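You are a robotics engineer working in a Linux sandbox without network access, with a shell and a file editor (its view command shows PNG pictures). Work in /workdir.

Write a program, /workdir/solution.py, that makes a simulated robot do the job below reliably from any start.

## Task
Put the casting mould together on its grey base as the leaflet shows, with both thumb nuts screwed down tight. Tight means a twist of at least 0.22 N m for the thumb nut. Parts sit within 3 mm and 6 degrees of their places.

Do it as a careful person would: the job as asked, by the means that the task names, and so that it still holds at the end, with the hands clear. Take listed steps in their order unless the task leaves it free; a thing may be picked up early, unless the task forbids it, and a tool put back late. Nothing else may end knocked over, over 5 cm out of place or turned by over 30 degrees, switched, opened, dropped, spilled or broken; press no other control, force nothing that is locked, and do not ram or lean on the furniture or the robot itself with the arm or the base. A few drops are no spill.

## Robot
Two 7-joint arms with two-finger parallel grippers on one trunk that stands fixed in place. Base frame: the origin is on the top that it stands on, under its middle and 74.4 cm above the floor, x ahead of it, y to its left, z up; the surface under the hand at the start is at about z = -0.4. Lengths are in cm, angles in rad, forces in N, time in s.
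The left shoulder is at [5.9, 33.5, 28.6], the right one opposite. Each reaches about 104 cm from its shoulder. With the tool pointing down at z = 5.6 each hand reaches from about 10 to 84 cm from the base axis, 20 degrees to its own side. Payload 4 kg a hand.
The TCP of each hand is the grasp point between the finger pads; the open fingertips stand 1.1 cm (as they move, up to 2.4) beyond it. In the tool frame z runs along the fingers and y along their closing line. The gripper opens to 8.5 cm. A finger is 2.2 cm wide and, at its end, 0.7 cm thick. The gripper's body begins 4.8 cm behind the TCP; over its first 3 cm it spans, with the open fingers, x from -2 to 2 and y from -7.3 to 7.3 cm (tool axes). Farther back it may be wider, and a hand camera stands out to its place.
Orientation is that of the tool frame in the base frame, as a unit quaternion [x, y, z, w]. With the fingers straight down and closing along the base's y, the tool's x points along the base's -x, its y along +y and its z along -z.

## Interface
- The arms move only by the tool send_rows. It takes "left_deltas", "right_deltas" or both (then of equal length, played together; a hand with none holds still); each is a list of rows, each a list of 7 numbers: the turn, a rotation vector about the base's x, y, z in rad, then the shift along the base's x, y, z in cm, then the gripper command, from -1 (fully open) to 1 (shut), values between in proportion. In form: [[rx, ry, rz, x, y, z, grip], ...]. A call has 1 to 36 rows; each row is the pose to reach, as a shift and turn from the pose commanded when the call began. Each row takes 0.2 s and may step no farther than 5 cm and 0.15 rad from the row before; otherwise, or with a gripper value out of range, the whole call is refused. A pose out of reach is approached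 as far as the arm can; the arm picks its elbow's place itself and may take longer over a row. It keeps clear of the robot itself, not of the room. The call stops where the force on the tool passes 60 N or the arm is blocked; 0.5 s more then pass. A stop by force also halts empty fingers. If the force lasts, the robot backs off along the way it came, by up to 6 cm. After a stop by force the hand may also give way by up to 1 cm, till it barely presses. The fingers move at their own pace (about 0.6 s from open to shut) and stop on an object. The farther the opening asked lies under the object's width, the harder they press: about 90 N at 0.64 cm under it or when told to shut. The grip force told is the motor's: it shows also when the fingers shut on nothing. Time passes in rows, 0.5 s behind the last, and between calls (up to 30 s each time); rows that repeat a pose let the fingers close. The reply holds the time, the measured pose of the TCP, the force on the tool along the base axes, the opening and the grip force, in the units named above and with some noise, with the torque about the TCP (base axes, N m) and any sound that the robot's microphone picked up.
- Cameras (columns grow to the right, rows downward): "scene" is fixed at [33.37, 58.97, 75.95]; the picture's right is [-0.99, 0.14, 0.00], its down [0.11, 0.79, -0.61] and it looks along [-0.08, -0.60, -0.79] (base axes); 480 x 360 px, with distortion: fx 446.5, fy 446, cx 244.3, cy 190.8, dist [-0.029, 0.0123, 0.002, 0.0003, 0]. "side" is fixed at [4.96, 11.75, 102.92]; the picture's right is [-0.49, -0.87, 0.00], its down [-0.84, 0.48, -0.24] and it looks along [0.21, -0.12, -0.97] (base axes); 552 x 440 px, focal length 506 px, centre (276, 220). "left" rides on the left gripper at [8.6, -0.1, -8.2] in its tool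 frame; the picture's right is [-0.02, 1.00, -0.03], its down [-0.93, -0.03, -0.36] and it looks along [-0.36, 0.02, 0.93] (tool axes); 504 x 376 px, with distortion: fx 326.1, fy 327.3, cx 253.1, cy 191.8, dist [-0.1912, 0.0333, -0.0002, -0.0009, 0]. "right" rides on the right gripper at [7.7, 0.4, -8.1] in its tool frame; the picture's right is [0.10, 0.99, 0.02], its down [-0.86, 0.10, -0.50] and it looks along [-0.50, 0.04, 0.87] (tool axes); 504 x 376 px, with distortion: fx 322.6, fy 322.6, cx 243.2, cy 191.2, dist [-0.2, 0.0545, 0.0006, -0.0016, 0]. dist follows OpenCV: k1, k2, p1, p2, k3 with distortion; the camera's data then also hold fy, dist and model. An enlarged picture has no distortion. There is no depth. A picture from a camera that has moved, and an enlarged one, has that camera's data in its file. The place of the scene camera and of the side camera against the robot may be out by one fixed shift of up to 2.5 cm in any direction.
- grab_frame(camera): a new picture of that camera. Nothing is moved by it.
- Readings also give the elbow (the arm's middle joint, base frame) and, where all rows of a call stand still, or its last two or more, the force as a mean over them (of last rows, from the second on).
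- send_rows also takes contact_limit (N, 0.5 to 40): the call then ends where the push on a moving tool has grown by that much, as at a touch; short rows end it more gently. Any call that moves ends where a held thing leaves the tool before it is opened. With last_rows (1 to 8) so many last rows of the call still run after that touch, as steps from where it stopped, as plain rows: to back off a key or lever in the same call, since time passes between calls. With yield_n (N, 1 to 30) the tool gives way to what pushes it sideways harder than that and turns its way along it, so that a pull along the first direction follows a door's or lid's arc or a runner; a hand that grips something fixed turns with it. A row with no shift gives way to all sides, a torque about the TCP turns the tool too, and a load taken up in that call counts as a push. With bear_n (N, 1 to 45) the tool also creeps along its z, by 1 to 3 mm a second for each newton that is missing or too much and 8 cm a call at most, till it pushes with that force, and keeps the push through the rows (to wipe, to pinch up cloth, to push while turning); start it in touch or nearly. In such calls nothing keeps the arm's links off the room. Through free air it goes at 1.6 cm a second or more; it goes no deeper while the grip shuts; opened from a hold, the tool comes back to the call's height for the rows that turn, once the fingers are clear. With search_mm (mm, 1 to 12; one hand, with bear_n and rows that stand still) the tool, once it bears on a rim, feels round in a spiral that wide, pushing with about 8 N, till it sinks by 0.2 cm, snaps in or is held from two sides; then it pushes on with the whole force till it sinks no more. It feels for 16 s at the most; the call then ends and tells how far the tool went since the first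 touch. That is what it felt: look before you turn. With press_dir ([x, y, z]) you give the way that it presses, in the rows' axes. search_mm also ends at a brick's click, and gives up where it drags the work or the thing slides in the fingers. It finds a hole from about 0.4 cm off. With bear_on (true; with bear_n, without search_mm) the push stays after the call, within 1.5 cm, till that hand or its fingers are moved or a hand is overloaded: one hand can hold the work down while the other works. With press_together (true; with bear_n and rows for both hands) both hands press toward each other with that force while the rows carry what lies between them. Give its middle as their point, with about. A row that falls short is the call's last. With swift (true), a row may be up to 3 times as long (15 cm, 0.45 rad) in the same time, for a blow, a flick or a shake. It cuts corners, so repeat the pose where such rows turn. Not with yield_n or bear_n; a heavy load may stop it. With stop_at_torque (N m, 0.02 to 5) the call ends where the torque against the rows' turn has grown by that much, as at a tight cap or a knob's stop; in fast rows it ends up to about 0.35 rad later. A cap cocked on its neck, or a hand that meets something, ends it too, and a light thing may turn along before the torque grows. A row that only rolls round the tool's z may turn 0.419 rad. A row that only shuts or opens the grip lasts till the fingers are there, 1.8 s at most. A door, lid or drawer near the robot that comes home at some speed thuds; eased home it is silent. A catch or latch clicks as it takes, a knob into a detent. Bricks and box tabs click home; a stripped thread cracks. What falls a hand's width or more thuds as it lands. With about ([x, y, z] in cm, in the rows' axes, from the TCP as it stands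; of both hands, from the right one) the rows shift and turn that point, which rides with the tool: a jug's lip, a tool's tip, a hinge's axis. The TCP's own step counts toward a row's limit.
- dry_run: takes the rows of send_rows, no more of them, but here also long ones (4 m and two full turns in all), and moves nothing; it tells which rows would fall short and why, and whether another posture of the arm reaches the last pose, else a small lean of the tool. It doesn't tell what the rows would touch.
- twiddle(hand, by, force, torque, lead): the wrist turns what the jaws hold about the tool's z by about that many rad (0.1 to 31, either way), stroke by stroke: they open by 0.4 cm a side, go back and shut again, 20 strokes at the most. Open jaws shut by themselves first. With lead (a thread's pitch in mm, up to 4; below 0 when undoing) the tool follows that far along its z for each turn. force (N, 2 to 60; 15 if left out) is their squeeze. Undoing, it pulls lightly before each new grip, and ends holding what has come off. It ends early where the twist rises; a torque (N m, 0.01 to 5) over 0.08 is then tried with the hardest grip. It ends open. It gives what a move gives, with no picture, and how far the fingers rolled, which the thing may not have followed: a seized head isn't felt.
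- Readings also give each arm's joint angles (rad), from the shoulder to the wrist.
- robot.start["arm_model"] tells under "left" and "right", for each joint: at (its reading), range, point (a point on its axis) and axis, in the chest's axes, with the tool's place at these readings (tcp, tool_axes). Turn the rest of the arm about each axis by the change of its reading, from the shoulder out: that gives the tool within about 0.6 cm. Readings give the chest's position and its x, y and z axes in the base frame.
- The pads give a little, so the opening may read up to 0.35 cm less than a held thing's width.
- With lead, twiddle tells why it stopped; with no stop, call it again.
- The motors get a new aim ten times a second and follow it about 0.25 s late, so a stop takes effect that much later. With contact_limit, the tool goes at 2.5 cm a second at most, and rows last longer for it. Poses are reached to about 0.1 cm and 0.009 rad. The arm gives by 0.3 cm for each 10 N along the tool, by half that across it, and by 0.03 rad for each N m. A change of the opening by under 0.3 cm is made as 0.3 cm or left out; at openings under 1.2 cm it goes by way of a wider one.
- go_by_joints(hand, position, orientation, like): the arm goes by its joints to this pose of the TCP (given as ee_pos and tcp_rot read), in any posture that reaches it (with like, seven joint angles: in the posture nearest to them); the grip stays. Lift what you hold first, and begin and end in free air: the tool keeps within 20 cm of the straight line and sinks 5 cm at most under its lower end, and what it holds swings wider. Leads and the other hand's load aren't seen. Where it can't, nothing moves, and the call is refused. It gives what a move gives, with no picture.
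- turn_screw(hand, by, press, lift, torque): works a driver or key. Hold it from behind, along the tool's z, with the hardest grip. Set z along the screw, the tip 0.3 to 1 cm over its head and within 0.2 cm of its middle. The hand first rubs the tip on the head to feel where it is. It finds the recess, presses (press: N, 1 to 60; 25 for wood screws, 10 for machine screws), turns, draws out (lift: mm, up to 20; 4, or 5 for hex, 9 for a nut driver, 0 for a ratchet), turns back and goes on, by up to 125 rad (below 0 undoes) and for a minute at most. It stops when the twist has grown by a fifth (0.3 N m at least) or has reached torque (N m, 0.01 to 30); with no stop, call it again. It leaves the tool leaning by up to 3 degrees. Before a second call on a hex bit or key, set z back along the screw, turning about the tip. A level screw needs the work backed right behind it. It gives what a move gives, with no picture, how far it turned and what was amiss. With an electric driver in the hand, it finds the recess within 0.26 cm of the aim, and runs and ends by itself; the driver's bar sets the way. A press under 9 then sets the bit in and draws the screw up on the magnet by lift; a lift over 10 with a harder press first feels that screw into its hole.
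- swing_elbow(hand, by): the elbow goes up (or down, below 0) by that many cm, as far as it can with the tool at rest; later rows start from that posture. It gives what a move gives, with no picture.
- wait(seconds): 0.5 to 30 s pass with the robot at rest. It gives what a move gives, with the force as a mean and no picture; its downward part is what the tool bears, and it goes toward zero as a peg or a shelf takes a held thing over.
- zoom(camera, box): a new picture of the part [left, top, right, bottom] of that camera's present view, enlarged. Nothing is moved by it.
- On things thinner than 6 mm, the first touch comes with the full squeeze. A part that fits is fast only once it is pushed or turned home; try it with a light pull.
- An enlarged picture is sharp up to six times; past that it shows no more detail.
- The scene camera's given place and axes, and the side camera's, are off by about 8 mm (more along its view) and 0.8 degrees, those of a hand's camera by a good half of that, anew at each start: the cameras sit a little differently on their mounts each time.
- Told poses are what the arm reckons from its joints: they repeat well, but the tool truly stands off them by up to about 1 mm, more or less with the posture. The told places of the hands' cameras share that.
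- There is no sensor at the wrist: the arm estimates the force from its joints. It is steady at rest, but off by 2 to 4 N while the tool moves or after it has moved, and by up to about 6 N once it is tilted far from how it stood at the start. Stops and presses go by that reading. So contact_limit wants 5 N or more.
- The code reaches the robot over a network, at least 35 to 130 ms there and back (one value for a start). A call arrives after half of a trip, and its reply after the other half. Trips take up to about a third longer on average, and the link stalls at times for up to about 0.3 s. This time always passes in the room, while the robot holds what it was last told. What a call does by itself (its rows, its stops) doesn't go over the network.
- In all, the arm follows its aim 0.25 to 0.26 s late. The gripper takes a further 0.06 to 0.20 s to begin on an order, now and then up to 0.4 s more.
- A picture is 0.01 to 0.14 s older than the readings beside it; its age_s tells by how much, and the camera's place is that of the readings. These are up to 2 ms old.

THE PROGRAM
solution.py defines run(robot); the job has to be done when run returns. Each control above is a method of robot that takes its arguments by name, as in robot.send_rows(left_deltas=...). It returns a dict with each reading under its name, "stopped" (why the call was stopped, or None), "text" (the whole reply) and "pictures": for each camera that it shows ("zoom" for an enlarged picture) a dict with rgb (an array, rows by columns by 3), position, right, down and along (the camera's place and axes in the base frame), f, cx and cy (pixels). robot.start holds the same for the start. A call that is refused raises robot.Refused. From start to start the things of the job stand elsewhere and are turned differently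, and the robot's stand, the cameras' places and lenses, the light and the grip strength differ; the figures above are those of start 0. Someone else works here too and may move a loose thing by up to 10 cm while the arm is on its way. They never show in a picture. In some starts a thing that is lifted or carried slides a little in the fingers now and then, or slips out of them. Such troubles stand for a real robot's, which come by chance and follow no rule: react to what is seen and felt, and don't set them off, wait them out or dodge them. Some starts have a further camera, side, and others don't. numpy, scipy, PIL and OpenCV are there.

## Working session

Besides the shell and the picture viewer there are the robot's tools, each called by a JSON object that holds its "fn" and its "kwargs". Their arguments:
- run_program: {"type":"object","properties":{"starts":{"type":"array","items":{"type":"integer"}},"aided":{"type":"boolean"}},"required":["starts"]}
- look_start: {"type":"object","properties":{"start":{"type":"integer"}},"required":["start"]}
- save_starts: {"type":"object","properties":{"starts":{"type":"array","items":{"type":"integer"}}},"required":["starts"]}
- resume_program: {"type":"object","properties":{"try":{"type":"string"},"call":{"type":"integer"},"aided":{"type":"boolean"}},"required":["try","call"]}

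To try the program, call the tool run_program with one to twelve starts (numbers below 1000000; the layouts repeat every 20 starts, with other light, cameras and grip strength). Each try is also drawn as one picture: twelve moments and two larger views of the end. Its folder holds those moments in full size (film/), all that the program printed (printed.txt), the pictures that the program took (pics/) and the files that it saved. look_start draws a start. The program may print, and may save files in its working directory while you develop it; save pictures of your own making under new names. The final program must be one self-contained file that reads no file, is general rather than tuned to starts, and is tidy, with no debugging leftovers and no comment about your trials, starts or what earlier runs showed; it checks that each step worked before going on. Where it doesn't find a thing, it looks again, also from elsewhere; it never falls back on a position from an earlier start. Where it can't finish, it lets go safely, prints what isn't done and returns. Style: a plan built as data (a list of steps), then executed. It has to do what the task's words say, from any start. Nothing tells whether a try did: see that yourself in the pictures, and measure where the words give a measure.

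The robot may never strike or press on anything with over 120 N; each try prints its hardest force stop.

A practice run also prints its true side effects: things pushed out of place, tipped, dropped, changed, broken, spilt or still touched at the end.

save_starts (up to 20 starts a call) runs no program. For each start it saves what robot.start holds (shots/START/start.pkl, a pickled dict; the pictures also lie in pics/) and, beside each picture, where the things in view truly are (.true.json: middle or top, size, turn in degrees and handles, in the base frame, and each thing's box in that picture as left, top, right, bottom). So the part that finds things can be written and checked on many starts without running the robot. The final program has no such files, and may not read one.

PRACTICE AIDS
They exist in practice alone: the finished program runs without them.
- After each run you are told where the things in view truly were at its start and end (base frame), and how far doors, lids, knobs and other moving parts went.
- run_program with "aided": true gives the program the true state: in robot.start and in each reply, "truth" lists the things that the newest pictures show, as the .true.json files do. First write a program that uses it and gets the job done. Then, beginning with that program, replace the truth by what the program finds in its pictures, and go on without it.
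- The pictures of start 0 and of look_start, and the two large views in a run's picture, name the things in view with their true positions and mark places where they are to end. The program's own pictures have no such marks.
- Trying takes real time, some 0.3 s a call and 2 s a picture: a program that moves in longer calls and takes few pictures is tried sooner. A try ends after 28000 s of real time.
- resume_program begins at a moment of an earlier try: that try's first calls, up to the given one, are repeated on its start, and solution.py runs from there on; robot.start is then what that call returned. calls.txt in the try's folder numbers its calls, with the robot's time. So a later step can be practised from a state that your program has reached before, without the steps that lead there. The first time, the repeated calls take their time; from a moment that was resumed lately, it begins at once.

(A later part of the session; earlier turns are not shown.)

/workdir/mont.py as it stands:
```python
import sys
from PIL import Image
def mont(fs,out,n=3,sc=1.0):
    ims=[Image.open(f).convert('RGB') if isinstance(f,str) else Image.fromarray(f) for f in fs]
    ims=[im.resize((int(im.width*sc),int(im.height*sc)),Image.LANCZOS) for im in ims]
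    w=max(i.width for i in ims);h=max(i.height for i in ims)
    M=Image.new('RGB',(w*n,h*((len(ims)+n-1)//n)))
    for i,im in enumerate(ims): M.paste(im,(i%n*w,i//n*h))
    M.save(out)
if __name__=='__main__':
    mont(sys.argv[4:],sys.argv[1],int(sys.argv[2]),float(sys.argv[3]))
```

{"fn": "run_program", "kwargs": {"starts": [39,54,47,20,21,22,29,33,36,37,38,28]}}

```text
start 39: the program ran to its end; ended at 1805 s after 934 calls; force stops 0; side effects: none; picture: runs/038_start39/film.png
truly, at the start (base frame, cm): mould base middle [23.2, 8.4, 3.9], turned 78.0 degrees; round core middle [42.7, 18.3, 0.5], turned -115.0 degrees; corner post middle [17.5, -31.6, 2.5], turned -54.0 degrees; square core middle [42.7, -1.4, 0.5], turned -118.0 degrees; corner post middle [36.8, -27.7, 2.5], turned 125.0 degrees; square core middle [35.4, 6.8, 0.5], turned -121.0 degrees; corner post middle [35.9, -1.8, 2.5], turned -168.0 degrees; round core middle [47.7, 5.6, 0.5], turned 12.0 degrees; corner post middle [41.3, -34.3, 2.5], turned -29.0 degrees; mould wall middle [27.1, 33.9, 2.7], turned 80.0 degrees; mould wall middle [30.6, 33.3, 2.7], turned 80.0 degrees; mould wall middle [34.2, 32.6, 2.7], turned 80.0 degrees; mould wall middle [37.7, 32.0, 2.7], turned 80.0 degrees; blue divider middle [41.2, 31.4, 2.7], turned 80.0 degrees; yellow divider middle [44.7, 30.8, 2.7], turned 80.0 degrees; pouring collar middle [19.9, -17.5, -0.1], turned -101.0 degrees
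truly, at the end (base frame, cm): mould base middle [23.3, 8.6, 3.9], turned 77.0 degrees; round core middle [25.6, 5.0, 2.7], turned -128.0 degrees; corner post middle [18.8, 15.8, 3.5], turned 78.0 degrees; square core middle [19.8, 6.3, 2.7], turned -103.0 degrees; corner post middle [16.1, 4.0, 3.5], turned 167.0 degrees; square core middle [27.0, 10.9, 2.7], turned -103.0 degrees; corner post middle [27.9, 1.3, 3.5], turned 168.0 degrees; round core middle [21.1, 12.2, 2.7], turned 67.0 degrees; corner post middle [30.6, 13.2, 3.5], turned -12.0 degrees; mould wall middle [17.5, 9.9, 4.1], turned 77.0 degrees; mould wall middle [24.7, 14.5, 4.1], turned 167.0 degrees; mould wall middle [22.1, 2.6, 4.1], turned -13.0 degrees; mould wall middle [29.3, 7.3, 4.1], turned 77.0 degrees; blue divider middle [23.5, 8.6, 4.1], turned 78.0 degrees; yellow divider middle [23.5, 8.6, 4.1], turned -13.0 degrees; pouring collar middle [23.4, 8.6, 7.0], turned 77.0 degrees
set the square cores on their pegs: a square core slipped out of the fingers
stand the posts in their sockets: no way was found for the right arm
start the thumb nuts on the studs: a thumb nut slipped out of the fingers
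The mould is put together, with both thumb nuts tight.

start 54: the program ran to its end; ended at 1526 s after 706 calls; force stops 0; side effects: none; picture: runs/038_start54/film.png
truly, at the start (base frame, cm): mould base middle [26.0, 11.8, 4.4], turned -78.0 degrees; round core middle [40.7, -13.9, 0.9], turned -101.0 degrees; corner post middle [40.4, -37.8, 2.9], turned -142.0 degrees; square core middle [40.9, 43.6, 0.9], turned -140.0 degrees; corner post middle [3.1, 13.1, 2.9], turned -83.0 degrees; square core middle [12.6, 4.5, 0.9], turned 171.0 degrees; corner post middle [12.1, -4.2, 2.9], turned 117.0 degrees; round core middle [36.1, 23.9, 0.9], turned -89.0 degrees; corner post middle [37.2, -33.1, 2.9], turned 87.0 degrees; mould wall middle [15.5, 35.0, 3.1], turned 96.0 degrees; mould wall middle [19.2, 35.4, 3.1], turned 96.0 degrees; mould wall middle [22.8, 35.7, 3.1], turned 96.0 degrees; mould wall middle [26.5, 36.1, 3.1], turned 96.0 degrees; blue divider middle [30.1, 36.5, 3.1], turned 96.0 degrees; yellow divider middle [33.7, 36.9, 3.1], turned 96.0 degrees; pouring collar middle [28.4, -16.8, 0.2], turned -79.0 degrees
truly, at the end (base frame, cm): mould base middle [25.9, 12.1, 4.4], turned -79.0 degrees; round core middle [29.6, 9.6, 3.1], turned -68.0 degrees; corner post middle [30.9, 19.4, 3.9], turned -79.0 degrees; square core middle [28.4, 15.7, 3.1], turned -169.0 degrees; corner post middle [18.7, 17.0, 3.9], turned -79.0 degrees; square core middle [23.4, 8.5, 3.1], turned -169.0 degrees; corner post middle [21.1, 4.8, 3.9], turned 101.0 degrees; round core middle [22.3, 14.6, 3.1], turned -169.0 degrees; corner post middle [33.2, 7.1, 3.9], turned 101.0 degrees; mould wall middle [27.2, 6.0, 4.5], turned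 -169.0 degrees; mould wall middle [24.9, 18.3, 4.5], turned -169.0 degrees; mould wall middle [32.1, 13.4, 4.5], turned 101.0 degrees; mould wall middle [19.9, 10.9, 4.5], turned 101.0 degrees; blue divider middle [26.1, 12.2, 4.5], turned 101.0 degrees; yellow divider middle [26.1, 12.1, 4.5], turned 12.0 degrees; pouring collar middle [26.0, 12.1, 7.6], turned -79.0 degrees
The mould is put together, with both thumb nuts tight.

start 47: the program ran to its end; ended at 1396 s after 654 calls; force stops 0; side effects: none; picture: runs/038_start47/film.png
truly, at the start (base frame, cm): mould base middle [31.2, 5.8, 4.0], turned -85.0 degrees; round core middle [15.7, -1.6, 0.4], turned -159.0 degrees; corner post middle [47.6, -36.7, 2.5], turned 161.0 degrees; square core middle [44.8, -31.1, 0.4], turned 73.0 degrees; corner post middle [47.0, -7.9, 2.5], turned 118.0 degrees; square core middle [43.8, -13.1, 0.4], turned -138.0 degrees; corner post middle [5.1, -24.7, 2.5], turned -25.0 degrees; round core middle [45.8, 13.7, 0.4], turned 134.0 degrees; corner post middle [46.2, -20.1, 2.5], turned 178.0 degrees; mould wall middle [21.0, 30.2, 2.7], turned 95.0 degrees; mould wall middle [24.7, 30.5, 2.7], turned 95.0 degrees; mould wall middle [28.4, 30.8, 2.7], turned 95.0 degrees; mould wall middle [32.2, 31.1, 2.7], turned 95.0 degrees; blue divider middle [35.9, 31.4, 2.7], turned 95.0 degrees; yellow divider middle [39.6, 31.7, 2.7], turned 95.0 degrees; pouring collar middle [30.4, -20.1, -0.2], turned -88.0 degrees
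truly, at the end (base frame, cm): mould base middle [31.4, 6.0, 4.0], turned -87.0 degrees; round core middle [34.7, 3.0, 2.7], turned -110.0 degrees; corner post middle [37.4, 12.7, 3.5], turned -177.0 degrees; square core middle [34.4, 9.4, 2.7], turned 94.0 degrees; corner post middle [25.5, -0.6, 3.5], turned -177.0 degrees; square core middle [28.4, 2.7, 2.7], turned -177.0 degrees; corner post middle [24.7, 12.0, 3.5], turned -87.0 degrees; round core middle [28.0, 9.0, 2.7], turned 93.0 degrees; corner post middle [38.1, 0.1, 3.5], turned -177.0 degrees; mould wall middle [37.8, 6.3, 4.1], turned 93.0 degrees; mould wall middle [25.1, 5.6, 4.1], turned 94.0 degrees; mould wall middle [31.8, -0.3, 4.1], turned 3.0 degrees; mould wall middle [31.1, 12.4, 4.1], turned 3.0 degrees; blue divider middle [31.5, 6.0, 4.1], turned 93.0 degrees; yellow divider middle [31.5, 5.9, 4.1], turned 3.0 degrees; pouring collar middle [31.4, 5.9, 7.2], turned -87.0 degrees
The mould is put together, with both thumb nuts tight.

start 20: the program ran to its end; ended at 2846 s after 1996 calls; force stops 0; side effects: none; picture: runs/038_start20/film.png
truly, at the start (base frame, cm): mould base middle [29.0, 7.9, 3.9], turned -84.0 degrees; round core middle [43.8, -4.0, 0.7], turned 135.0 degrees; corner post middle [24.9, -46.4, 2.5], turned 35.0 degrees; square core middle [31.2, -39.7, 0.7], turned -107.0 degrees; corner post middle [44.0, -13.3, 2.5], turned 122.0 degrees; square core middle [35.8, -6.3, 0.7], turned 2.0 degrees; corner post middle [19.6, -43.9, 2.5], turned 98.0 degrees; round core middle [45.4, 10.4, 0.7], turned 158.0 degrees; corner post middle [14.2, -0.3, 2.5], turned 147.0 degrees; mould wall middle [23.6, 32.0, 2.7], turned 75.0 degrees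; mould wall middle [26.8, 31.1, 2.7], turned 75.0 degrees; mould wall middle [30.0, 30.3, 2.7], turned 75.0 degrees; mould wall middle [33.2, 29.4, 2.7], turned 75.0 degrees; blue divider middle [39.7, 27.6, 2.7], turned 75.0 degrees; yellow divider middle [36.4, 28.5, 2.7], turned 75.0 degrees; pouring collar middle [22.2, -21.3, 0.1], turned -76.0 degrees
truly, at the end (base frame, cm): mould base middle [29.0, 8.4, 3.9], turned -84.0 degrees; round core middle [32.1, 5.9, 2.7], turned 140.0 degrees; corner post middle [35.3, 3.4, 3.4], turned 6.0 degrees; square core middle [31.5, 11.5, 2.7], turned -84.0 degrees; corner post middle [33.9, 14.6, 3.4], turned -174.0 degrees; square core middle [26.5, 5.3, 2.7], turned 7.0 degrees; corner post middle [22.8, 13.3, 3.4], turned -84.0 degrees; round core middle [25.9, 10.8, 2.7], turned 164.0 degrees; corner post middle [24.0, 2.2, 3.4], turned -174.0 degrees; mould wall middle [34.7, 9.0, 4.0], turned 97.0 degrees; mould wall middle [23.4, 7.7, 4.0], turned 97.0 degrees; mould wall middle [29.7, 2.8, 4.0], turned 7.0 degrees; mould wall middle [28.4, 14.0, 4.0], turned 7.0 degrees; blue divider middle [29.1, 8.3, 4.0], turned 97.0 degrees; yellow divider middle [29.1, 8.3, 4.0], turned 6.0 degrees; pouring collar middle [28.9, 8.4, 6.8], turned -84.0 degrees
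tighten the first nut: a thumb nut does not get tight
The mould is put together, with both thumb nuts tight.

start 21: the program ran to its end; ended at 2239 s after 746 calls; force stops 0; side effects: none; picture: runs/038_start21/film.png
truly, at the start (base frame, cm): mould base middle [26.6, 18.4, 3.8], turned -80.0 degrees; round core middle [38.1, 29.9, 0.4], turned 108.0 degrees; corner post middle [51.7, -14.4, 2.3], turned -165.0 degrees; square core middle [37.8, -7.9, 0.4], turned -88.0 degrees; corner post middle [47.2, -16.2, 2.3], turned 98.0 degrees; square core middle [1.9, 19.7, 0.4], turned -95.0 degrees; corner post middle [12.9, -24.1, 2.3], turned 38.0 degrees; round core middle [42.9, -0.4, 0.4], turned 67.0 degrees; corner post middle [32.6, -24.7, 2.3], turned -78.0 degrees; mould wall middle [16.6, 40.3, 2.5], turned 99.0 degrees; mould wall middle [20.2, 40.8, 2.5], turned 99.0 degrees; mould wall middle [23.7, 41.4, 2.5], turned 99.0 degrees; mould wall middle [27.2, 42.0, 2.5], turned 99.0 degrees; blue divider middle [30.7, 42.6, 2.5], turned 99.0 degrees; yellow divider middle [34.2, 43.2, 2.5], turned 99.0 degrees; pouring collar middle [19.3, -10.2, -0.2], turned -77.0 degrees
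truly, at the end (base frame, cm): mould base middle [26.6, 18.4, 3.8], turned -80.0 degrees; round core middle [23.1, 20.9, 2.5], turned 116.0 degrees; corner post middle [21.7, 11.5, 3.3], turned -80.0 degrees; square core middle [24.2, 15.0, 2.5], turned -80.0 degrees; corner post middle [33.6, 13.6, 3.3], turned 100.0 degrees; square core middle [29.1, 22.0, 2.5], turned -170.0 degrees; corner post middle [31.6, 25.4, 3.3], turned -170.0 degrees; round core middle [30.1, 16.0, 2.5], turned 102.0 degrees; corner post middle [19.6, 23.4, 3.3], turned 10.0 degrees; mould wall middle [27.7, 12.5, 3.9], turned 10.0 degrees; mould wall middle [25.6, 24.4, 3.9], turned 10.0 degrees; mould wall middle [32.5, 19.5, 3.9], turned -80.0 degrees; mould wall middle [20.7, 17.5, 3.9], turned 100.0 degrees; blue divider middle [29.4, 45.5, 2.5], turned 87.0 degrees; yellow divider middle [33.6, 45.3, 2.5], turned 87.0 degrees; pouring collar middle [19.3, -10.2, -0.2], turned -77.0 degrees
set the round cores on their pegs: a round core is not where it was
slide the walls into the posts: a mould wall is not where it was
slide the walls into the posts: no way was found for the left arm
slide the walls into the posts: a mould wall is not where it was
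hang the blue divider in the walls: a blue divider is not where it was
hang the blue divider in the walls: no blue divider was found
Not done: hang the blue divider in the walls; cross it with the yellow divider; lay the collar over the studs; start the thumb nuts on the studs; run both nuts down to the collar; draw both nuts snug; tighten the first nut; tighten the second nut; try that the first nut still holds; see that both nuts are down on the collar; take the hands clear

start 22: the program ran to its end; ended at 1640 s after 695 calls; force stops 0; side effects: none; picture: runs/038_start22/film.png
truly, at the start (base frame, cm): mould base middle [29.1, 8.0, 3.5], turned -82.0 degrees; round core middle [1.8, -12.5, 0.2], turned 4.0 degrees; corner post middle [13.7, -11.1, 2.1], turned 96.0 degrees; square core middle [41.1, 20.4, 0.2], turned 101.0 degrees; corner post middle [27.7, -40.5, 2.1], turned 175.0 degrees; square core middle [41.8, 10.5, 0.2], turned 125.0 degrees; corner post middle [34.9, -25.7, 2.1], turned -51.0 degrees; round core middle [35.6, -12.7, 0.2], turned -51.0 degrees; corner post middle [37.7, -17.6, 2.1], turned -128.0 degrees; mould wall middle [19.9, 32.4, 2.3], turned 90.0 degrees; mould wall middle [23.3, 32.4, 2.3], turned 90.0 degrees; mould wall middle [26.8, 32.4, 2.3], turned 90.0 degrees; mould wall middle [30.3, 32.4, 2.3], turned 90.0 degrees; blue divider middle [37.3, 32.5, 2.3], turned -90.0 degrees; yellow divider middle [33.8, 32.5, 2.3], turned -90.0 degrees; pouring collar middle [24.4, -20.0, -0.4], turned -89.0 degrees
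truly, at the end (base frame, cm): mould base middle [29.3, 8.2, 3.5], turned -83.0 degrees; round core middle [32.5, 5.6, 2.3], turned 56.0 degrees; corner post middle [24.1, 1.6, 3.1], turned 97.0 degrees; square core middle [26.7, 4.9, 2.3], turned 97.0 degrees; corner post middle [22.7, 13.3, 3.1], turned -83.0 degrees; square core middle [31.9, 11.4, 2.3], turned 97.0 degrees; corner post middle [34.5, 14.7, 3.1], turned 7.0 degrees; round core middle [26.0, 10.8, 2.3], turned -67.0 degrees; corner post middle [35.9, 3.0, 3.1], turned -83.0 degrees; mould wall middle [35.2, 8.9, 3.6], turned 97.0 degrees; mould wall middle [23.4, 7.4, 3.6], turned 97.0 degrees; mould wall middle [30.0, 2.3, 3.6], turned 7.0 degrees; mould wall middle [28.5, 14.1, 3.6], turned 7.0 degrees; blue divider middle [29.3, 8.1, 3.6], turned -83.0 degrees; yellow divider middle [29.4, 8.1, 3.6], turned -172.0 degrees; pouring collar middle [29.3, 8.1, 6.6], turned -83.0 degrees
set the square cores on their pegs: a square core is not where it was
The mould is put together, with both thumb nuts tight.

start 29: the program ran to its end; ended at 1571 s after 706 calls; force stops 0; side effects: none; picture: runs/038_start29/film.png
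truly, at the start (base frame, cm): mould base middle [22.4, 12.6, 4.3], turned -82.0 degrees; round core middle [40.3, -0.1, 1.0], turned -99.0 degrees; corner post middle [8.2, 13.5, 2.9], turned 80.0 degrees; square core middle [35.4, 20.3, 1.0], turned -82.0 degrees; corner post middle [42.0, -17.3, 2.9], turned -47.0 degrees; square core middle [35.5, 12.4, 1.0], turned -50.0 degrees; corner post middle [39.2, -31.2, 2.9], turned 137.0 degrees; round core middle [37.1, -8.3, 1.0], turned -137.0 degrees; corner post middle [11.6, -26.1, 2.9], turned 45.0 degrees; mould wall middle [18.6, 35.2, 3.1], turned 90.0 degrees; mould wall middle [22.0, 35.1, 3.1], turned 90.0 degrees; mould wall middle [25.5, 35.1, 3.1], turned 90.0 degrees; mould wall middle [28.9, 35.1, 3.1], turned 90.0 degrees; blue divider middle [32.3, 35.1, 3.1], turned 90.0 degrees; yellow divider middle [35.8, 35.1, 3.1], turned 90.0 degrees; pouring collar middle [23.3, -15.0, 0.4], turned -89.0 degrees
truly, at the end (base frame, cm): mould base middle [22.5, 12.6, 4.3], turned -82.0 degrees; round core middle [25.7, 10.1, 3.1], turned -91.0 degrees; corner post middle [15.9, 17.5, 3.8], turned 98.0 degrees; square core middle [25.0, 15.9, 3.1], turned -82.0 degrees; corner post middle [29.1, 7.7, 3.8], turned 8.0 degrees; square core middle [20.0, 9.3, 3.1], turned 8.0 degrees; corner post middle [27.4, 19.2, 3.8], turned -172.0 degrees; round core middle [19.2, 15.0, 3.1], turned -79.0 degrees; corner post middle [17.5, 6.0, 3.8], turned 8.0 degrees; mould wall middle [23.2, 6.9, 4.4], turned -172.0 degrees; mould wall middle [16.7, 11.8, 4.4], turned 98.0 degrees; mould wall middle [21.6, 18.4, 4.4], turned -172.0 degrees; mould wall middle [28.3, 13.4, 4.4], turned 98.0 degrees; blue divider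 middle [22.5, 12.6, 4.4], turned 98.0 degrees; yellow divider middle [22.5, 12.6, 4.4], turned 8.0 degrees; pouring collar middle [22.5, 12.5, 7.3], turned -82.0 degrees
The mould is put together, with both thumb nuts tight.

start 33: the program ran to its end; ended at 1839 s after 801 calls; force stops 0; side effects: none; picture: runs/038_start33/film.png
truly, at the start (base frame, cm): mould base middle [25.0, 13.8, 4.4], turned -87.0 degrees; round core middle [37.9, 16.0, 0.9], turned 17.0 degrees; corner post middle [36.2, -2.1, 2.9], turned -154.0 degrees; square core middle [40.4, 7.4, 0.9], turned -23.0 degrees; corner post middle [45.5, -6.4, 2.9], turned 66.0 degrees; square core middle [42.3, -24.0, 0.9], turned 114.0 degrees; corner post middle [46.1, -15.6, 2.9], turned 33.0 degrees; round core middle [8.6, 15.4, 0.9], turned -86.0 degrees; corner post middle [33.5, -28.7, 2.9], turned -12.0 degrees; mould wall middle [14.5, 36.8, 3.1], turned 93.0 degrees; mould wall middle [18.1, 37.0, 3.1], turned 93.0 degrees; mould wall middle [21.7, 37.2, 3.1], turned 93.0 degrees; mould wall middle [25.4, 37.4, 3.1], turned 93.0 degrees; blue divider middle [29.0, 37.6, 3.1], turned 93.0 degrees; yellow divider middle [32.7, 37.8, 3.1], turned 93.0 degrees; pouring collar middle [24.7, -14.8, 0.3], turned -83.0 degrees
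truly, at the end (base frame, cm): mould base middle [24.8, 13.9, 4.4], turned -88.0 degrees; round core middle [28.0, 11.0, 3.1], turned -4.0 degrees; corner post middle [18.4, 19.9, 3.9], turned -178.0 degrees; square core middle [27.8, 17.1, 3.1], turned 2.0 degrees; corner post middle [31.2, 7.9, 3.9], turned 92.0 degrees; square core middle [21.8, 10.7, 3.1], turned -178.0 degrees; corner post middle [18.8, 7.5, 3.9], turned 92.0 degrees; round core middle [21.6, 16.9, 3.1], turned -78.0 degrees; corner post middle [30.8, 20.3, 3.9], turned 2.0 degrees; mould wall middle [24.7, 20.0, 4.5], turned 2.0 degrees; mould wall middle [25.0, 7.7, 4.5], turned -178.0 degrees; mould wall middle [31.0, 14.1, 4.5], turned 92.0 degrees; mould wall middle [18.7, 13.6, 4.5], turned 92.0 degrees; blue divider middle [24.9, 13.8, 4.5], turned -88.0 degrees; yellow divider middle [24.9, 13.8, 4.5], turned 2.0 degrees; pouring collar middle [24.8, 14.0, 7.6], turned -88.0 degrees
stand the posts in their sockets: a corner post slipped out of the fingers
hang the blue divider in the walls: a blue divider slipped out of the fingers
The mould is put together, with both thumb nuts tight.

start 36: the program ran to its end; ended at 1752 s after 795 calls; force stops 0; side effects: none; picture: runs/038_start36/film.png
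truly, at the start (base frame, cm): mould base middle [28.1, 17.7, 4.2], turned -92.0 degrees; round core middle [7.5, 14.8, 0.7], turned 42.0 degrees; corner post middle [13.1, -7.0, 2.7], turned -112.0 degrees; square core middle [7.0, -10.2, 0.7], turned 29.0 degrees; corner post middle [15.1, -27.1, 2.7], turned 135.0 degrees; square core middle [40.7, -6.0, 0.7], turned 101.0 degrees; corner post middle [47.3, -14.1, 2.7], turned 172.0 degrees; round core middle [43.1, 9.2, 0.7], turned 104.0 degrees; corner post middle [6.2, -16.1, 2.7], turned -122.0 degrees; mould wall middle [18.8, 40.8, 2.9], turned 84.0 degrees; mould wall middle [22.4, 40.4, 2.9], turned 84.0 degrees; mould wall middle [26.0, 40.1, 2.9], turned 84.0 degrees; mould wall middle [29.6, 39.7, 2.9], turned 84.0 degrees; blue divider middle [36.9, 38.9, 2.9], turned -96.0 degrees; yellow divider middle [33.2, 39.3, 2.9], turned -96.0 degrees; pouring collar middle [28.1, -8.2, 0.1], turned -88.0 degrees
truly, at the end (base frame, cm): mould base middle [28.1, 17.7, 4.2], turned -92.0 degrees; round core middle [25.1, 20.9, 2.9], turned 19.0 degrees; corner post middle [34.5, 23.7, 3.7], turned -92.0 degrees; square core middle [24.9, 14.7, 2.9], turned 88.0 degrees; corner post middle [22.2, 24.1, 3.7], turned 89.0 degrees; square core middle [31.3, 20.7, 2.9], turned 88.0 degrees; corner post middle [34.1, 11.3, 3.7], turned 178.0 degrees; round core middle [31.1, 14.5, 2.9], turned 125.0 degrees; corner post middle [21.8, 11.7, 3.7], turned 178.0 degrees; mould wall middle [28.0, 11.5, 4.3], turned -2.0 degrees; mould wall middle [34.3, 17.5, 4.3], turned 88.0 degrees; mould wall middle [22.0, 17.9, 4.3], turned 88.0 degrees; mould wall middle [28.4, 23.9, 4.3], turned -2.0 degrees; blue divider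 middle [28.2, 17.7, 4.3], turned -92.0 degrees; yellow divider middle [28.2, 17.6, 4.3], turned 178.0 degrees; pouring collar middle [28.1, 17.7, 7.3], turned -92.0 degrees
The mould is put together, with both thumb nuts tight.

start 37: the program ran to its end; ended at 1743 s after 681 calls; force stops 0; side effects: none; picture: runs/038_start37/film.png
truly, at the start (base frame, cm): mould base middle [24.9, 10.5, 4.4], turned -6.0 degrees; round core middle [45.4, 17.7, 1.0], turned -118.0 degrees; corner post middle [38.1, -7.5, 3.0], turned -26.0 degrees; square core middle [40.4, 10.3, 1.0], turned -94.0 degrees; corner post middle [27.2, -32.4, 3.0], turned 133.0 degrees; square core middle [33.3, -29.1, 1.0], turned -11.0 degrees; corner post middle [13.1, -21.7, 3.0], turned -75.0 degrees; round core middle [39.6, -2.2, 1.0], turned -84.0 degrees; corner post middle [2.1, 8.4, 3.0], turned -58.0 degrees; mould wall middle [18.6, 35.7, 3.2], turned 79.0 degrees; mould wall middle [22.1, 35.0, 3.2], turned 79.0 degrees; mould wall middle [25.5, 34.3, 3.2], turned 79.0 degrees; mould wall middle [28.9, 33.6, 3.2], turned 79.0 degrees; blue divider middle [32.4, 32.9, 3.2], turned 79.0 degrees; yellow divider middle [35.8, 32.2, 3.2], turned -101.0 degrees; pouring collar middle [26.1, -12.5, 0.4], turned -96.0 degrees
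truly, at the end (base frame, cm): mould base middle [24.7, 10.6, 4.4], turned -7.0 degrees; round core middle [21.5, 8.0, 3.2], turned -125.0 degrees; corner post middle [30.0, 4.0, 3.9], turned -7.0 degrees; square core middle [27.3, 7.3, 3.2], turned -97.0 degrees; corner post middle [19.5, 17.2, 3.9], turned 174.0 degrees; square core middle [22.1, 13.9, 3.2], turned 83.0 degrees; corner post middle [31.3, 15.9, 3.9], turned -97.0 degrees; round core middle [28.1, 13.2, 3.2], turned -46.0 degrees; corner post middle [18.2, 5.4, 3.9], turned -97.0 degrees; mould wall middle [18.9, 11.4, 4.5], turned -97.0 degrees; mould wall middle [24.2, 4.8, 4.5], turned -7.0 degrees; mould wall middle [25.5, 16.6, 4.5], turned -7.0 degrees; mould wall middle [30.7, 10.0, 4.5], turned 83.0 degrees; blue divider middle [24.9, 10.7, 4.5], turned -6.0 degrees; yellow divider middle [24.9, 10.7, 4.5], turned -97.0 degrees; pouring collar middle [24.8, 10.6, 7.4], turned -7.0 degrees
lay the collar over the studs: a pouring collar is not where it was
The mould is put together, with both thumb nuts tight.

start 38: the program ran to its end; ended at 1874 s after 782 calls; force stops 0; side effects: none; picture: runs/038_start38/film.png
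truly, at the start (base frame, cm): mould base middle [26.4, 7.0, 3.8], turned -90.0 degrees; round core middle [38.1, -12.8, 0.2], turned -72.0 degrees; corner post middle [12.3, -2.4, 2.3], turned -133.0 degrees; square core middle [43.2, -42.0, 0.2], turned -16.0 degrees; corner post middle [41.4, -8.0, 2.3], turned 113.0 degrees; square core middle [45.7, -16.8, 0.2], turned -73.0 degrees; corner post middle [16.9, -29.6, 2.3], turned 11.0 degrees; round core middle [16.8, -43.4, 0.2], turned 40.0 degrees; corner post middle [13.3, -9.8, 2.3], turned 39.0 degrees; mould wall middle [16.8, 29.8, 2.5], turned 95.0 degrees; mould wall middle [20.5, 30.1, 2.5], turned 95.0 degrees; mould wall middle [24.1, 30.4, 2.5], turned 95.0 degrees; mould wall middle [27.8, 30.7, 2.5], turned 95.0 degrees; blue divider middle [35.2, 31.3, 2.5], turned 95.0 degrees; yellow divider middle [31.5, 31.0, 2.5], turned 95.0 degrees; pouring collar middle [26.0, -20.4, -0.4], turned -73.0 degrees
truly, at the end (base frame, cm): mould base middle [26.5, 7.1, 3.8], turned -91.0 degrees; round core middle [29.5, 4.0, 2.5], turned -50.0 degrees; corner post middle [32.8, 13.3, 3.3], turned -91.0 degrees; square core middle [23.3, 4.1, 2.5], turned -1.0 degrees; corner post middle [20.1, 1.0, 3.3], turned 179.0 degrees; square core middle [29.6, 10.2, 2.5], turned -1.0 degrees; corner post middle [20.3, 13.5, 3.3], turned 179.0 degrees; round core middle [23.4, 10.3, 2.5], turned -32.0 degrees; corner post middle [32.7, 0.8, 3.3], turned 89.0 degrees; mould wall middle [26.5, 13.4, 3.9], turned 179.0 degrees; mould wall middle [32.8, 7.0, 3.9], turned 89.0 degrees; mould wall middle [20.3, 7.3, 3.9], turned 89.0 degrees; mould wall middle [26.4, 0.9, 3.9], turned -1.0 degrees; blue divider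 middle [26.5, 7.2, 3.9], turned 89.0 degrees; yellow divider middle [26.5, 7.2, 3.9], turned 179.0 degrees; pouring collar middle [26.5, 7.1, 7.0], turned -91.0 degrees
set the round cores on their pegs: a round core slipped out of the fingers
start the thumb nuts on the studs: a thumb nut slipped out of the fingers
The mould is put together, with both thumb nuts tight.

start 28: the program ran to its end; ended at 1551 s after 700 calls; force stops 0; side effects: none; picture: runs/038_start28/film.png
truly, at the start (base frame, cm): mould base middle [28.9, 5.7, 4.2], turned -92.0 degrees; round core middle [41.5, -16.0, 0.5], turned -61.0 degrees; corner post middle [5.4, -21.7, 2.7], turned 178.0 degrees; square core middle [44.6, 0.1, 0.5], turned -74.0 degrees; corner post middle [45.3, -7.9, 2.7], turned -87.0 degrees; square core middle [44.0, 12.4, 0.5], turned -100.0 degrees; corner post middle [33.8, -46.1, 2.7], turned 122.0 degrees; round core middle [10.1, -2.1, 0.5], turned 131.0 degrees; corner post middle [47.1, -29.4, 2.7], turned 140.0 degrees; mould wall middle [22.1, 29.6, 2.9], turned 95.0 degrees; mould wall middle [25.9, 29.9, 2.9], turned 95.0 degrees; mould wall middle [29.8, 30.2, 2.9], turned 95.0 degrees; mould wall middle [33.7, 30.6, 2.9], turned 95.0 degrees; blue divider middle [37.5, 30.9, 2.9], turned 95.0 degrees; yellow divider middle [41.4, 31.2, 2.9], turned 95.0 degrees; pouring collar middle [29.1, -20.5, -0.1], turned -87.0 degrees
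truly, at the end (base frame, cm): mould base middle [28.9, 5.7, 4.2], turned -92.0 degrees; round core middle [32.0, 2.3, 2.9], turned -62.0 degrees; corner post middle [22.5, 12.6, 3.7], turned 88.0 degrees; square core middle [25.5, 2.6, 2.9], turned -92.0 degrees; corner post middle [22.0, -0.6, 3.7], turned -92.0 degrees; square core middle [32.3, 9.0, 2.9], turned -92.0 degrees; corner post middle [35.7, 12.1, 3.7], turned 178.0 degrees; round core middle [25.7, 9.1, 2.9], turned 60.0 degrees; corner post middle [35.3, -1.1, 3.7], turned 178.0 degrees; mould wall middle [35.6, 5.5, 4.4], turned 88.0 degrees; mould wall middle [22.2, 6.0, 4.4], turned 88.0 degrees; mould wall middle [28.5, -0.9, 4.4], turned -2.0 degrees; mould wall middle [29.0, 12.4, 4.4], turned 178.0 degrees; blue divider middle [28.7, 5.8, 4.4], turned 88.0 degrees; yellow divider middle [28.7, 5.7, 4.4], turned -2.0 degrees; pouring collar middle [28.9, 5.7, 7.6], turned -92.0 degrees
The mould is put together, with both thumb nuts tight.
```

```bash
cd /workdir; grep -a "SETBACK\|CONFIRM\|LEADS\|RACK\|GRASP.*wall\|GRASP.*blue\|check_loose.*\(wall\|divider\)" runs/038_start21/log.txt | cut -c1-130 | head -60
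```

```text
60 121 RACK off -0.42,-0.08 cpu 1.8
121 243 SETBACK a round core is not where it was
129 259 LEADS round core 43,-0: 0.69 48,3,0 cpu 13.4
135 291 LEADS round core 48,3: 0.60 48,3,1 cpu 13.6
135 291 CONFIRM 48.33,2.72,0.51 up 0.00,-0.00,1.00 cpu 16.9
295 566 LEADS mould wall 25,42: 0.69 24,41,3 cpu 22.6
303 607 LEADS mould wall 24,41: 0.54 23,41,3 cpu 21.5
303 607 CONFIRM 23.25,41.35,2.60 up 0.00,0.16,0.99 cpu 25.0
303 607 GRASP mould wall left cost 2.53 (1.44) tilt 0 w 0.5 from 23.2,41.3,2.6 cpu 1.0
306 638 fit check_loose wall 0.52/0.69 d -0,34,6 0,7,-46
309 641 fit check_loose wall 0.68/0.68 d 1,-26,-3 -0,-8,47
327 675 GRASP mould wall right cost 1.74 (0.43) tilt 15 w 0.5 from 20.0,40.8,2.6 cpu 1.1
331 685 fit check_loose wall 0.53/0.71 d -72,-52,2 -0,-0,9
334 689 fit check_loose wall 0.43/0.54 d -28,37,-1 -0,-0,61
334 689 SETBACK a mould wall is not where it was
345 708 LEADS mould wall 19,41: 0.72 19,41,3 cpu 22.4
352 745 LEADS mould wall 19,41: 0.87 19,41,3 cpu 23.0
352 745 CONFIRM 19.21,40.73,2.58 up 0.00,-0.09,1.00 cpu 26.3
352 745 GRASP mould wall right cost 2.27 (0.90) tilt 15 w 0.5 from 27.2,41.9,2.6 cpu 1.7
354 775 fit check_loose wall 0.74/0.68 d -13,-62,-2 -0,0,4
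357 778 fit check_loose wall 0.66/0.70 d -5,-1,-0 -0,0,-3
377 814 GRASP mould wall none cpu 1.5
377 814 GRASP mould wall none cpu 1.6
377 814 GRASP mould wall none cpu 1.4
377 814 GRASP mould wall none cpu 1.4
394 866 LEADS mould wall 19,41: 0.69 18,42,2 cpu 21.5
401 901 LEADS mould wall 18,42: 0.80 19,42,3 cpu 20.0
401 901 CONFIRM 18.72,42.27,2.56 up -0.00,-0.18,0.98 cpu 22.7
401 901 GRASP mould wall none cpu 0.7
401 901 GRASP mould wall none cpu 0.7
401 901 GRASP mould wall none cpu 0.7
401 901 GRASP mould wall none cpu 0.7
417 964 LEADS mould wall 19,42: 0.55 19,47,3 cpu 21.9
424 1000 LEADS mould wall 19,47: 0.02 14,46,3 cpu 20.5
424 1000 CONFIRM none cpu 23.1
431 1036 LEADS mould wall 14,46: 0.71 19,47,2 cpu 21.3
431 1036 CONFIRM 18.84,46.53,2.48 up 0.00,-0.18,0.98 cpu 24.4
431 1036 GRASP mould wall left cost 6.74 (4.84) tilt 15 w 0.5 from 18.8,46.5,2.5 cpu 0.7
436 1072 fit check_loose wall 0.89/0.74 d 2,0,0 0,-0,1
439 1075 fit check_loose wall 1.00/0.73 d -1,-1,0 -0,0,-1
446 1089 SETBACK the left arm refused go_by_joints: it found no way there; nothing moved
447 1089 SETBACK the left arm refused go_by_joints: it found no way there; nothing moved
448 1089 SETBACK the left arm refused go_by_joints: it found no way there; nothing moved
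449 1089 SETBACK the left arm refused go_by_joints: it found no way there; nothing moved
449 1089 SETBACK no way was found for the left arm
451 1092 SETBACK the left arm refused go_by_joints: it found no way there; nothing moved
452 1092 SETBACK the left arm refused go_by_joints: it found no way there; nothing moved
453 1092 SETBACK the left arm refused go_by_joints: it found no way there; nothing moved
455 1094 SETBACK the left arm refused go_by_joints: it found no way there; nothing moved
455 1094 SETBACK no way was found for the left arm
456 1094 SETBACK the left arm refused go_by_joints: it found no way there; nothing moved
458 1096 SETBACK the left arm refused go_by_joints: it found no way there; nothing moved
459 1096 SETBACK the left arm refused go_by_joints: it found no way there; nothing moved
460 1096 SETBACK the left arm refused go_by_joints: it found no way there; nothing moved
460 1096 SETBACK no way was found for the left arm
461 1096 SETBACK the left arm refused go_by_joints: it found no way there; nothing moved
462 1096 SETBACK the left arm refused go_by_joints: it found no way there; nothing moved
480 1138 GRASP mould wall left cost 4.03 (1.70) tilt 30 w 0.5 from 16.5,40.2,2.6 cpu 0.8
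483 1150 fit check_loose wall 0.15/0.68 d -56,-38,-1 0,0,39
483 1150 SETBACK a mould wall is not where it was
```

```bash
cd /workdir; grep -a "STROKE\|TEAM\|SETBACK" runs/038_start20/log.txt | sed 's/ cpu.*//; s/STROKE //' | cut -c1-100; grep -a "twidd" runs/038_start20/log.txt | cut -c1-330 | tail -4
```

```text
545 1299 TEAM left cost 2.13 (1.55) tilt 0 w 2.8 from 28.3,16.8,8.0 6.4 brace 37.0,-0.8,2.6
577 1348 False n 16 mean 0.17: 0,1,2,-0,-1,-3,1,3,1,3,3,3,3,3,4,4
600 1372 False n 32 mean 0.34: 2,2,-0,2,4,5,6,5,6,6,4,4,4,2,2,1
623 1393 False n 48 mean 0.24: 5,2,2,1,0,-1,-1,2,4,5,5,3,3,3,2,2
646 1416 False n 64 mean 0.24: 6,4,3,2,2,-1,-1,-2,1,5,6,4,3,3,2,1
669 1439 False n 80 mean 0.24: 5,4,3,2,2,0,-1,-2,-1,2,5,6,5,4,3,2
692 1463 False n 96 mean 0.36: 6,2,5,5,4,3,1,1,1,3,5,5,6,4,5,2
715 1486 False n 112 mean 0.30: 4,6,4,3,3,2,1,1,0,0,3,5,6,5,3,2
738 1509 False n 128 mean 0.31: 1,5,6,4,3,4,3,2,0,-1,1,1,6,6,6,3
761 1532 False n 144 mean 0.26: 1,4,5,6,5,3,3,1,1,-0,0,-0,4,5,3,4
784 1556 False n 160 mean 0.29: 1,3,5,6,2,4,3,2,1,-1,-1,1,3,6,6,4
807 1578 False n 176 mean 0.24: -1,3,5,7,5,4,3,0,-0,-1,0,-1,2,4,5,4
830 1600 False n 192 mean 0.24: -2,0,4,4,5,3,3,3,2,1,-2,-1,1,4,5,6
853 1623 False n 208 mean 0.26: 0,0,3,6,7,6,5,3,0,-1,-0,-1,0,2,5,6
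876 1645 False n 224 mean 0.25: 0,0,2,3,4,4,5,3,2,1,1,0,0,2,6,8
878 1645 SETBACK a thumb nut does not get tight
881 1650 TEAM left cost 2.02 (1.51) tilt 0 w 2.8 from 28.2,16.8,8.0 6.6 brace 37.0,-0.8,2.7
911 1698 False n 16 mean 0.21: 4,3,1,0,-0,2,4,7,5,5,2,1,1,-0,-2,0
934 1720 False n 32 mean 0.22: 4,1,1,-0,-0,2,4,6,5,4,4,3,2,1,0,0
957 1742 False n 48 mean 0.16: 3,3,1,-0,-1,-2,2,4,5,4,3,3,1,0,-1,-1
980 1764 False n 64 mean 0.17: 3,2,1,0,-1,0,3,5,5,5,3,2,2,-1,-1,0
1003 1785 False n 80 mean 0.26: 5,4,2,2,-1,0,3,5,6,4,5,3,2,2,1,-1
1026 1807 False n 96 mean 0.16: 4,4,2,-0,-1,-1,0,4,5,4,2,2,0,1,0,-1
1049 1830 False n 112 mean 0.16: 2,3,2,0,-0,-2,1,2,4,5,3,2,2,0,0,0
1072 1852 False n 128 mean 0.27: 5,3,2,1,-0,0,1,4,5,4,5,5,4,3,2,-1
1095 1875 False n 144 mean 0.20: 5,3,3,2,-3,-1,0,3,5,5,4,3,1,1,-0,-0
1118 1898 False n 160 mean 0.20: 4,3,3,-0,-0,-2,-2,2,4,5,6,4,2,1,2,0
1141 1920 False n 176 mean 0.26: 5,2,4,1,1,1,0,1,5,6,6,4,3,0,1,0
1164 1942 False n 192 mean 0.30: 5,4,2,2,1,-1,-1,2,4,6,6,4,4,4,2,2
1187 1964 False n 208 mean 0.28: 6,4,4,3,2,-0,-1,2,3,4,6,5,3,3,2,-0
1210 1986 False n 224 mean 0.27: 5,5,3,3,1,0,0,0,1,3,6,5,4,3,2,1
1212 1986 SETBACK a thumb nut does not get tight
1215 1991 TEAM left cost 1.94 (1.39) tilt 0 w 2.8 from 27.9,16.8,8.1 6.7 brace 37.0,-0.6,3.0
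1244 2039 False n 16 mean 0.31: 0,3,5,6,5,4,3,2,1,0,-1,1,4,5,6,4
1267 2061 False n 32 mean 0.28: 0,3,5,6,5,4,3,2,2,0,-1,1,2,4,6,3
1290 2084 False n 48 mean 0.28: 0,2,5,6,5,3,4,2,2,1,1,1,2,4,5,4
1313 2106 False n 64 mean 0.28: -1,0,4,5,5,5,4,3,2,1,-0,-0,3,5,5,5
1336 2127 False n 80 mean 0.29: -0,1,3,4,6,4,4,3,3,2,1,-2,2,4,6,6
1359 2150 False n 96 mean 0.25: 1,-1,1,3,7,5,4,3,2,2,-0,-0,-0,2,5,8
1382 2171 False n 112 mean 0.22: 0,-2,0,3,6,6,4,2,2,1,1,-0,-0,2,4,5
1405 2193 False n 128 mean 0.22: -0,-1,1,2,5,5,5,5,3,2,-0,-0,-1,1,3,6
1428 2215 False n 144 mean 0.21: 1,-1,-1,1,4,5,4,4,2,1,1,-0,-0,2,4,7
1451 2236 False n 160 mean 0.21: -1,-1,-1,1,4,7,6,4,4,3,3,-0,-0,-0,2,3
1474 2258 False n 176 mean 0.17: 1,-0,-4,-0,3,6,6,4,3,3,2,0,-1,-0,1,4
1497 2281 False n 192 mean 0.17: 2,0,-0,1,3,6,4,4,3,2,1,-0,-2,-1,0,4
1520 2304 False n 208 mean 0.17: 2,2,-1,-0,2,3,5,4,4,2,1,1,0,-1,1,2
1543 2325 False n 224 mean 0.10: 2,-1,-2,-2,1,4,5,3,4,2,0,-1,-1,-1,0,2
1545 2325 SETBACK a thumb nut does not get tight
1548 2330 TEAM left cost 1.78 (1.19) tilt 0 w 2.8 from 27.9,16.9,8.1 6.6 brace 37.0,-0.6,3.0
1579 2380 False n 16 mean 0.31: 5,2,3,2,2,-0,1,2,5,7,6,5,3,3,2,1
1602 2403 False n 32 mean 0.21: 3,3,2,1,0,-0,-0,2,4,5,4,5,1,2,2,-0
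1625 2425 False n 48 mean 0.27: 5,3,2,2,1,-0,-0,2,5,6,5,3,4,3,3,-1
1648 2446 False n 64 mean 0.27: 4,4,3,2,1,-0,-0,0,4,5,5,5,4,3,2,1
1671 2469 False n 80 mean 0.28: 5,4,4,2,0,-0,-1,1,4,5,6,5,4,4,2,1
1694 2491 False n 96 mean 0.31: 5,4,4,4,1,1,-1,1,3,4,6,5,4,3,4,1
1717 2512 False n 112 mean 0.30: 7,3,3,2,1,1,0,-0,3,5,7,5,4,3,2,2
1740 2535 False n 128 mean 0.32: 8,6,5,2,2,1,-1,-1,1,4,6,5,5,4,4,3
1763 2558 False n 144 mean 0.33: 6,6,4,3,2,1,1,-0,1,4,6,6,5,3,2,1
1786 2581 False n 160 mean 0.36: 6,6,5,2,3,2,0,-0,1,4,6,7,5,3,4,3
1798 2593 False n 165 mean 0.37: 2,0,-0,1,4,6,7,5,3,4,3,6,5,6,5,4
1801 2597 TEAM right cost 1.20 (1.00) tilt 0 w 2.8 from 29.9,-0.5,8.0 6.2 brace 34.7,18.5,2.6
1835 2653 False n 16 mean 0.31: 4,3,4,4,2,3,5,4,3,4,2,-0,3,5,1,2
1858 2675 False n 32 mean 0.43: 4,2,1,2,3,4,4,5,6,4,4,6,7,7,5,6
1861 2678 TEAM left cost 1.58 (0.98) tilt 0 w 2.8 from 28.0,17.2,8.2 6.4 brace 37.1,-0.3,2.7
1893 2733 False n 16 mean 0.34: 1,2,5,7,6,4,4,3,2,1,0,-1,3,6,7,5
1916 2755 False n 32 mean 0.33: 0,2,5,7,6,5,4,2,2,0,-0,0,3,7,6,5
1939 2777 False n 48 mean 0.34: -0,1,3,5,6,5,5,5,3,2,0,-1,2,5,7,5
1962 2799 False n 64 mean 0.34: -0,2,4,6,7,5,6,4,3,1,-0,-0,2,5,6,5
1978 2815 False n 73 mean 0.34: 1,-0,-0,2,5,6,5,-0,0,3,6,7,6,5,4,4
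520 1150   R twidd  {'by': 25.954126762722833, 'torque': 0.07, 'lead': 1.1551240370493077} -> 29.91,-0.69,10.28 F 0,1,-1 w 4.12 g 0  T -0.23,-0.05,-0.05 fingers rolled: 15.184 | strokes: 6
521 1212   R twidd  {'by': 10.770126762722834, 'torque': 0.07, 'lead': 1.1551240370493077} -> 29.91,-0.63,10.00 F -0,0,-1 w 4.12 g 0  T 0.03,-0.09,0.03 fingers rolled: 10.769 | strokes: 5
532 1258   R twidd  {'by': 9.407888403602543, 'torque': 0.07, 'lead': 1.1551240370493077} -> 28.17,16.70,9.90 F 1,-0,-0 w 4.08 g 0  T 0.07,0.12,-0.21 fingers rolled: 3.124 | strokes: 4 | stopped: the twist at the wrist rose to the torque asked for
541 1296   R twidd  {'by': 10.915464637860302, 'torque': 0.07, 'lead': 1.1551240370493077} -> 29.94,-0.64,9.93 F 1,1,-0 w 4.08 g 0  T -0.22,0.12,-0.01 fingers rolled: 3.194 | strokes: 4 | stopped: the twist at the wrist rose to the torque asked for
```

```bash
cd /workdir; grep -a "SPOT.*\(wall\|divider\)\|FURNISH" runs/038_start21/log.txt | cut -c1-170; awk '$1>=303 && $1<=314' runs/038_start21/log.txt | cut -c1-150; awk '$1>=377 && $1<=386' runs/038_start21/log.txt | cut -c1-150; ls runs/038_start21/ | grep "^[oc]03[0-5]" | tr '\n' ' '
```

```text
0 0 FURNISH -39.0,45.0 leaflet 0.0,10.0 -0.10 80
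31 18 FURNISH -42.0,44.5 leaflet 1.2,21.1 0.03 40.5
57 99 FURNISH -41.9,45.2 leaflet 1.4,21.5 0.03 41.5
60 121 FURNISH -41.9,45.2 leaflet 1.4,21.5 0.03 41.5 -0.60,2.80
60 121 SPOT mould wall ['20.0,40.8,2.6', '16.5,40.2,2.6', '27.2,41.9,2.6', '42.9,23.1,2.6'] k 1.2277 table -0.60 cpu 10.6
60 121 SPOT blue divider ['30.7,42.6,2.6'] k 1.2277 table -0.60 cpu 6.9
60 121 SPOT yellow divider ['34.2,43.1,2.6'] k 1.2277 table -0.60 cpu 6.7
303 607 LEADS mould wall 24,41: 0.54 23,41,3 cpu 21.5
303 607 CONFIRM 23.25,41.35,2.60 up 0.00,0.16,0.99 cpu 25.0
303 607 GRASP mould wall left cost 2.53 (1.44) tilt 0 w 0.5 from 23.2,41.3,2.6 cpu 1.0
303 607 ROUTE 1 cpu 0.0
304 633   L go_by   -> 38.78,39.85,31.24 F 1,0,-1 w 8.53 g 0 q -0.51,0.37,-0.35,1.48,0.03,1.67,0.11 dq 0.02  head pan, tilt: [0.202, 1.201]
305 638   L go_by   -> 24.44,44.00,16.35 F 0,0,0 w 8.53 g 0 q -0.72,0.14,-0.27,2.28,0.10,0.89,-1.36 dq 0.03  head pan, tilt: [0.202, 1.201]
306 638 fit check_loose wall 0.52/0.69 d -0,34,6 0,7,-46
307 640   L send_ 1x 0.00,0.00,0.00  -> 24.45,44.00,16.34 F 0,0,-0 w 1.71 g 0   left joints allow a turn about the tool's z of: [6.109, -1.745] | head
308 641   L send_ 5x -0.20,-0.02,-7.78  -> 24.18,44.01,8.56 F -1,-1,-1 w 1.71 g 0   left joints allow a turn about the tool's z of: [6.109, -3.665] | 
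309 641 fit check_loose wall 0.68/0.68 d 1,-26,-3 -0,-8,47
310 644   L send_ 11x -0.82,-0.13,-2.95 {'contact_limit': 8} -> 23.42,43.89,5.64 F -0,-2,-0 w 1.71 g 0  T 0.38,0.00,-0.01 left joints allow a turn abo
310 644 SINK 3,2,3  F -0,-2,-0
311 645   L send_ 1x 0.00,0.00,0.00  -> 23.44,43.88,5.61 F 0,0,-0 w 0.52 g 47   left joints allow a turn about the tool's z of: [6.109, -3.665] | head
312 647   L send_ 4x 0.49,0.08,2.92  -> 23.85,43.99,8.58 F 0,-0,-3 w 0.49 g 48   left joints allow a turn about the tool's z of: [6.109, -3.665] | hea
313 648   L send_ 4x 0.53,0.06,7.80  -> 24.42,43.95,16.47 F 1,1,-3 w 0.49 g 47   left joints allow a turn about the tool's z of: [6.109, -1.745] | hea
313 648 PUT 0.89 32.6,19.5,4.0 cpu 0.0
314 656   L go_by   -> 33.01,17.08,16.36 F 1,3,-1 w 0.49 g 48 q 0.52,0.22,-0.01,2.14,0.01,0.78,0.85 dq 0.01  head pan, tilt: [0.202, 1.201]
377 814   R send_ 2x 0.08,-0.57,2.96  -> 21.33,14.07,16.36 F -1,0,-1 w 1.48 g 0   right joints allow a turn about the tool's z of: [4.538, -3.491] | h
377 814 GRASP mould wall none cpu 1.5
377 814 GRASP mould wall none cpu 1.6
377 814 SALVAGE mould wall none cpu 3.7
377 814 GRASP mould wall none cpu 1.4
377 814 GRASP mould wall none cpu 1.4
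377 814 SALVAGE mould wall none cpu 3.6
377 814 SHOVE -0.30 right 20.5,33.6,5.0 way -0.17,0.99 cpu 3.8
378 832   R send_ 1x 0.00,0.00,0.00  -> 21.32,14.07,16.37 F -1,0,-1 w 0.00 g 40   right joints allow a turn about the tool's z of: [4.538, -3.491] | h
379 834   R go_by   -> 20.75,31.57,13.49 F -0,-0,1 w 0.00 g 40 q 1.20,0.73,-0.05,1.50,-0.42,0.51,0.83 dq 0.07  head pan, tilt: [0.202, 1.201]
380 835   R send_ 2x -0.10,0.87,-3.42  -> 20.71,32.45,10.15 F -1,0,-1 w 0.00 g 40   right joints allow a turn about the tool's z of: [4.363, -3.316] |
381 838   R send_ 11x -0.03,-0.01,-3.04 {'contact_limit': 8} -> 20.69,32.41,7.05 F 0,-1,-1 w 0.00 g 40  T 0.17,0.02,0.04 right joints allow a turn abo
381 838 SINK 4,-3,-2  F 0,-1,-1
382 842   R send_ 18x -0.86,5.11,-0.01 {'contact_limit': 8} -> 19.82,37.54,7.06 F -2,0,2 w 0.00 g 40  T -0.02,-0.31,-0.17 right joints allow a turn ab
382 842 SINK 1,0,1  F -2,0,2
383 843   R send_ 1x 0.14,-0.79,0.01  -> 19.97,36.72,7.03 F -0,-1,1 w 0.00 g 40   right joints allow a turn about the tool's z of: [4.363, -0.873] | h
384 844   R send_ 4x 0.01,-0.02,3.02  -> 19.98,36.70,10.14 F -1,0,-1 w 0.00 g 40   right joints allow a turn about the tool's z of: [4.363, -0.873] | 
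385 846   R send_ 4x 0.82,-5.14,3.43  -> 20.81,31.53,13.53 F -2,-1,-1 w 0.00 g 40   right joints allow a turn about the tool's z of: [4.363, -3.316] |
385 846 ROUTE 1 cpu 0.3
386 848   R go_by   -> 23.55,23.55,17.52 F -0,-0,0 w 0.00 g 40 q 1.20,0.52,0.02,1.75,-0.43,0.43,0.84 dq 0.02  head pan, tilt: [0.202, 1.201]
c0303_142.jpg c0303_143.jpg c0303_144.jpg c0352_169.jpg c0352_170.jpg c0352_171.jpg o0306_145.jpg o0309_146.jpg o0316_147.jpg o0316_148.jpg o0316_149.jpg o0316_150.jpg o0316_151.jpg o0316_152.jpg o0316_153.jpg o0316_154.jpg o0319_155.jpg o0319_156.jpg o0319_157.jpg o0319_158.jpg o0319_159.jpg o0319_160.jpg o0319_161.jpg o0319_162.jpg o0325_163.jpg o0325_164.jpg o0325_165.jpg o0325_166.jpg o0331_167.jpg o0334_168.jpg o0354_172.jpg o0357_173.jpg 
```

```bash
cd /workdir/runs/038_start21; python3 ../../mont.py ../../v/a.png 3 1 c0303_142.jpg c0303_143.jpg c0303_144.jpg o0306_145.jpg o0331_167.jpg o0334_168.jpg c0352_169.jpg c0352_170.jpg c0352_171.jpg
```

```text
(no output)
```

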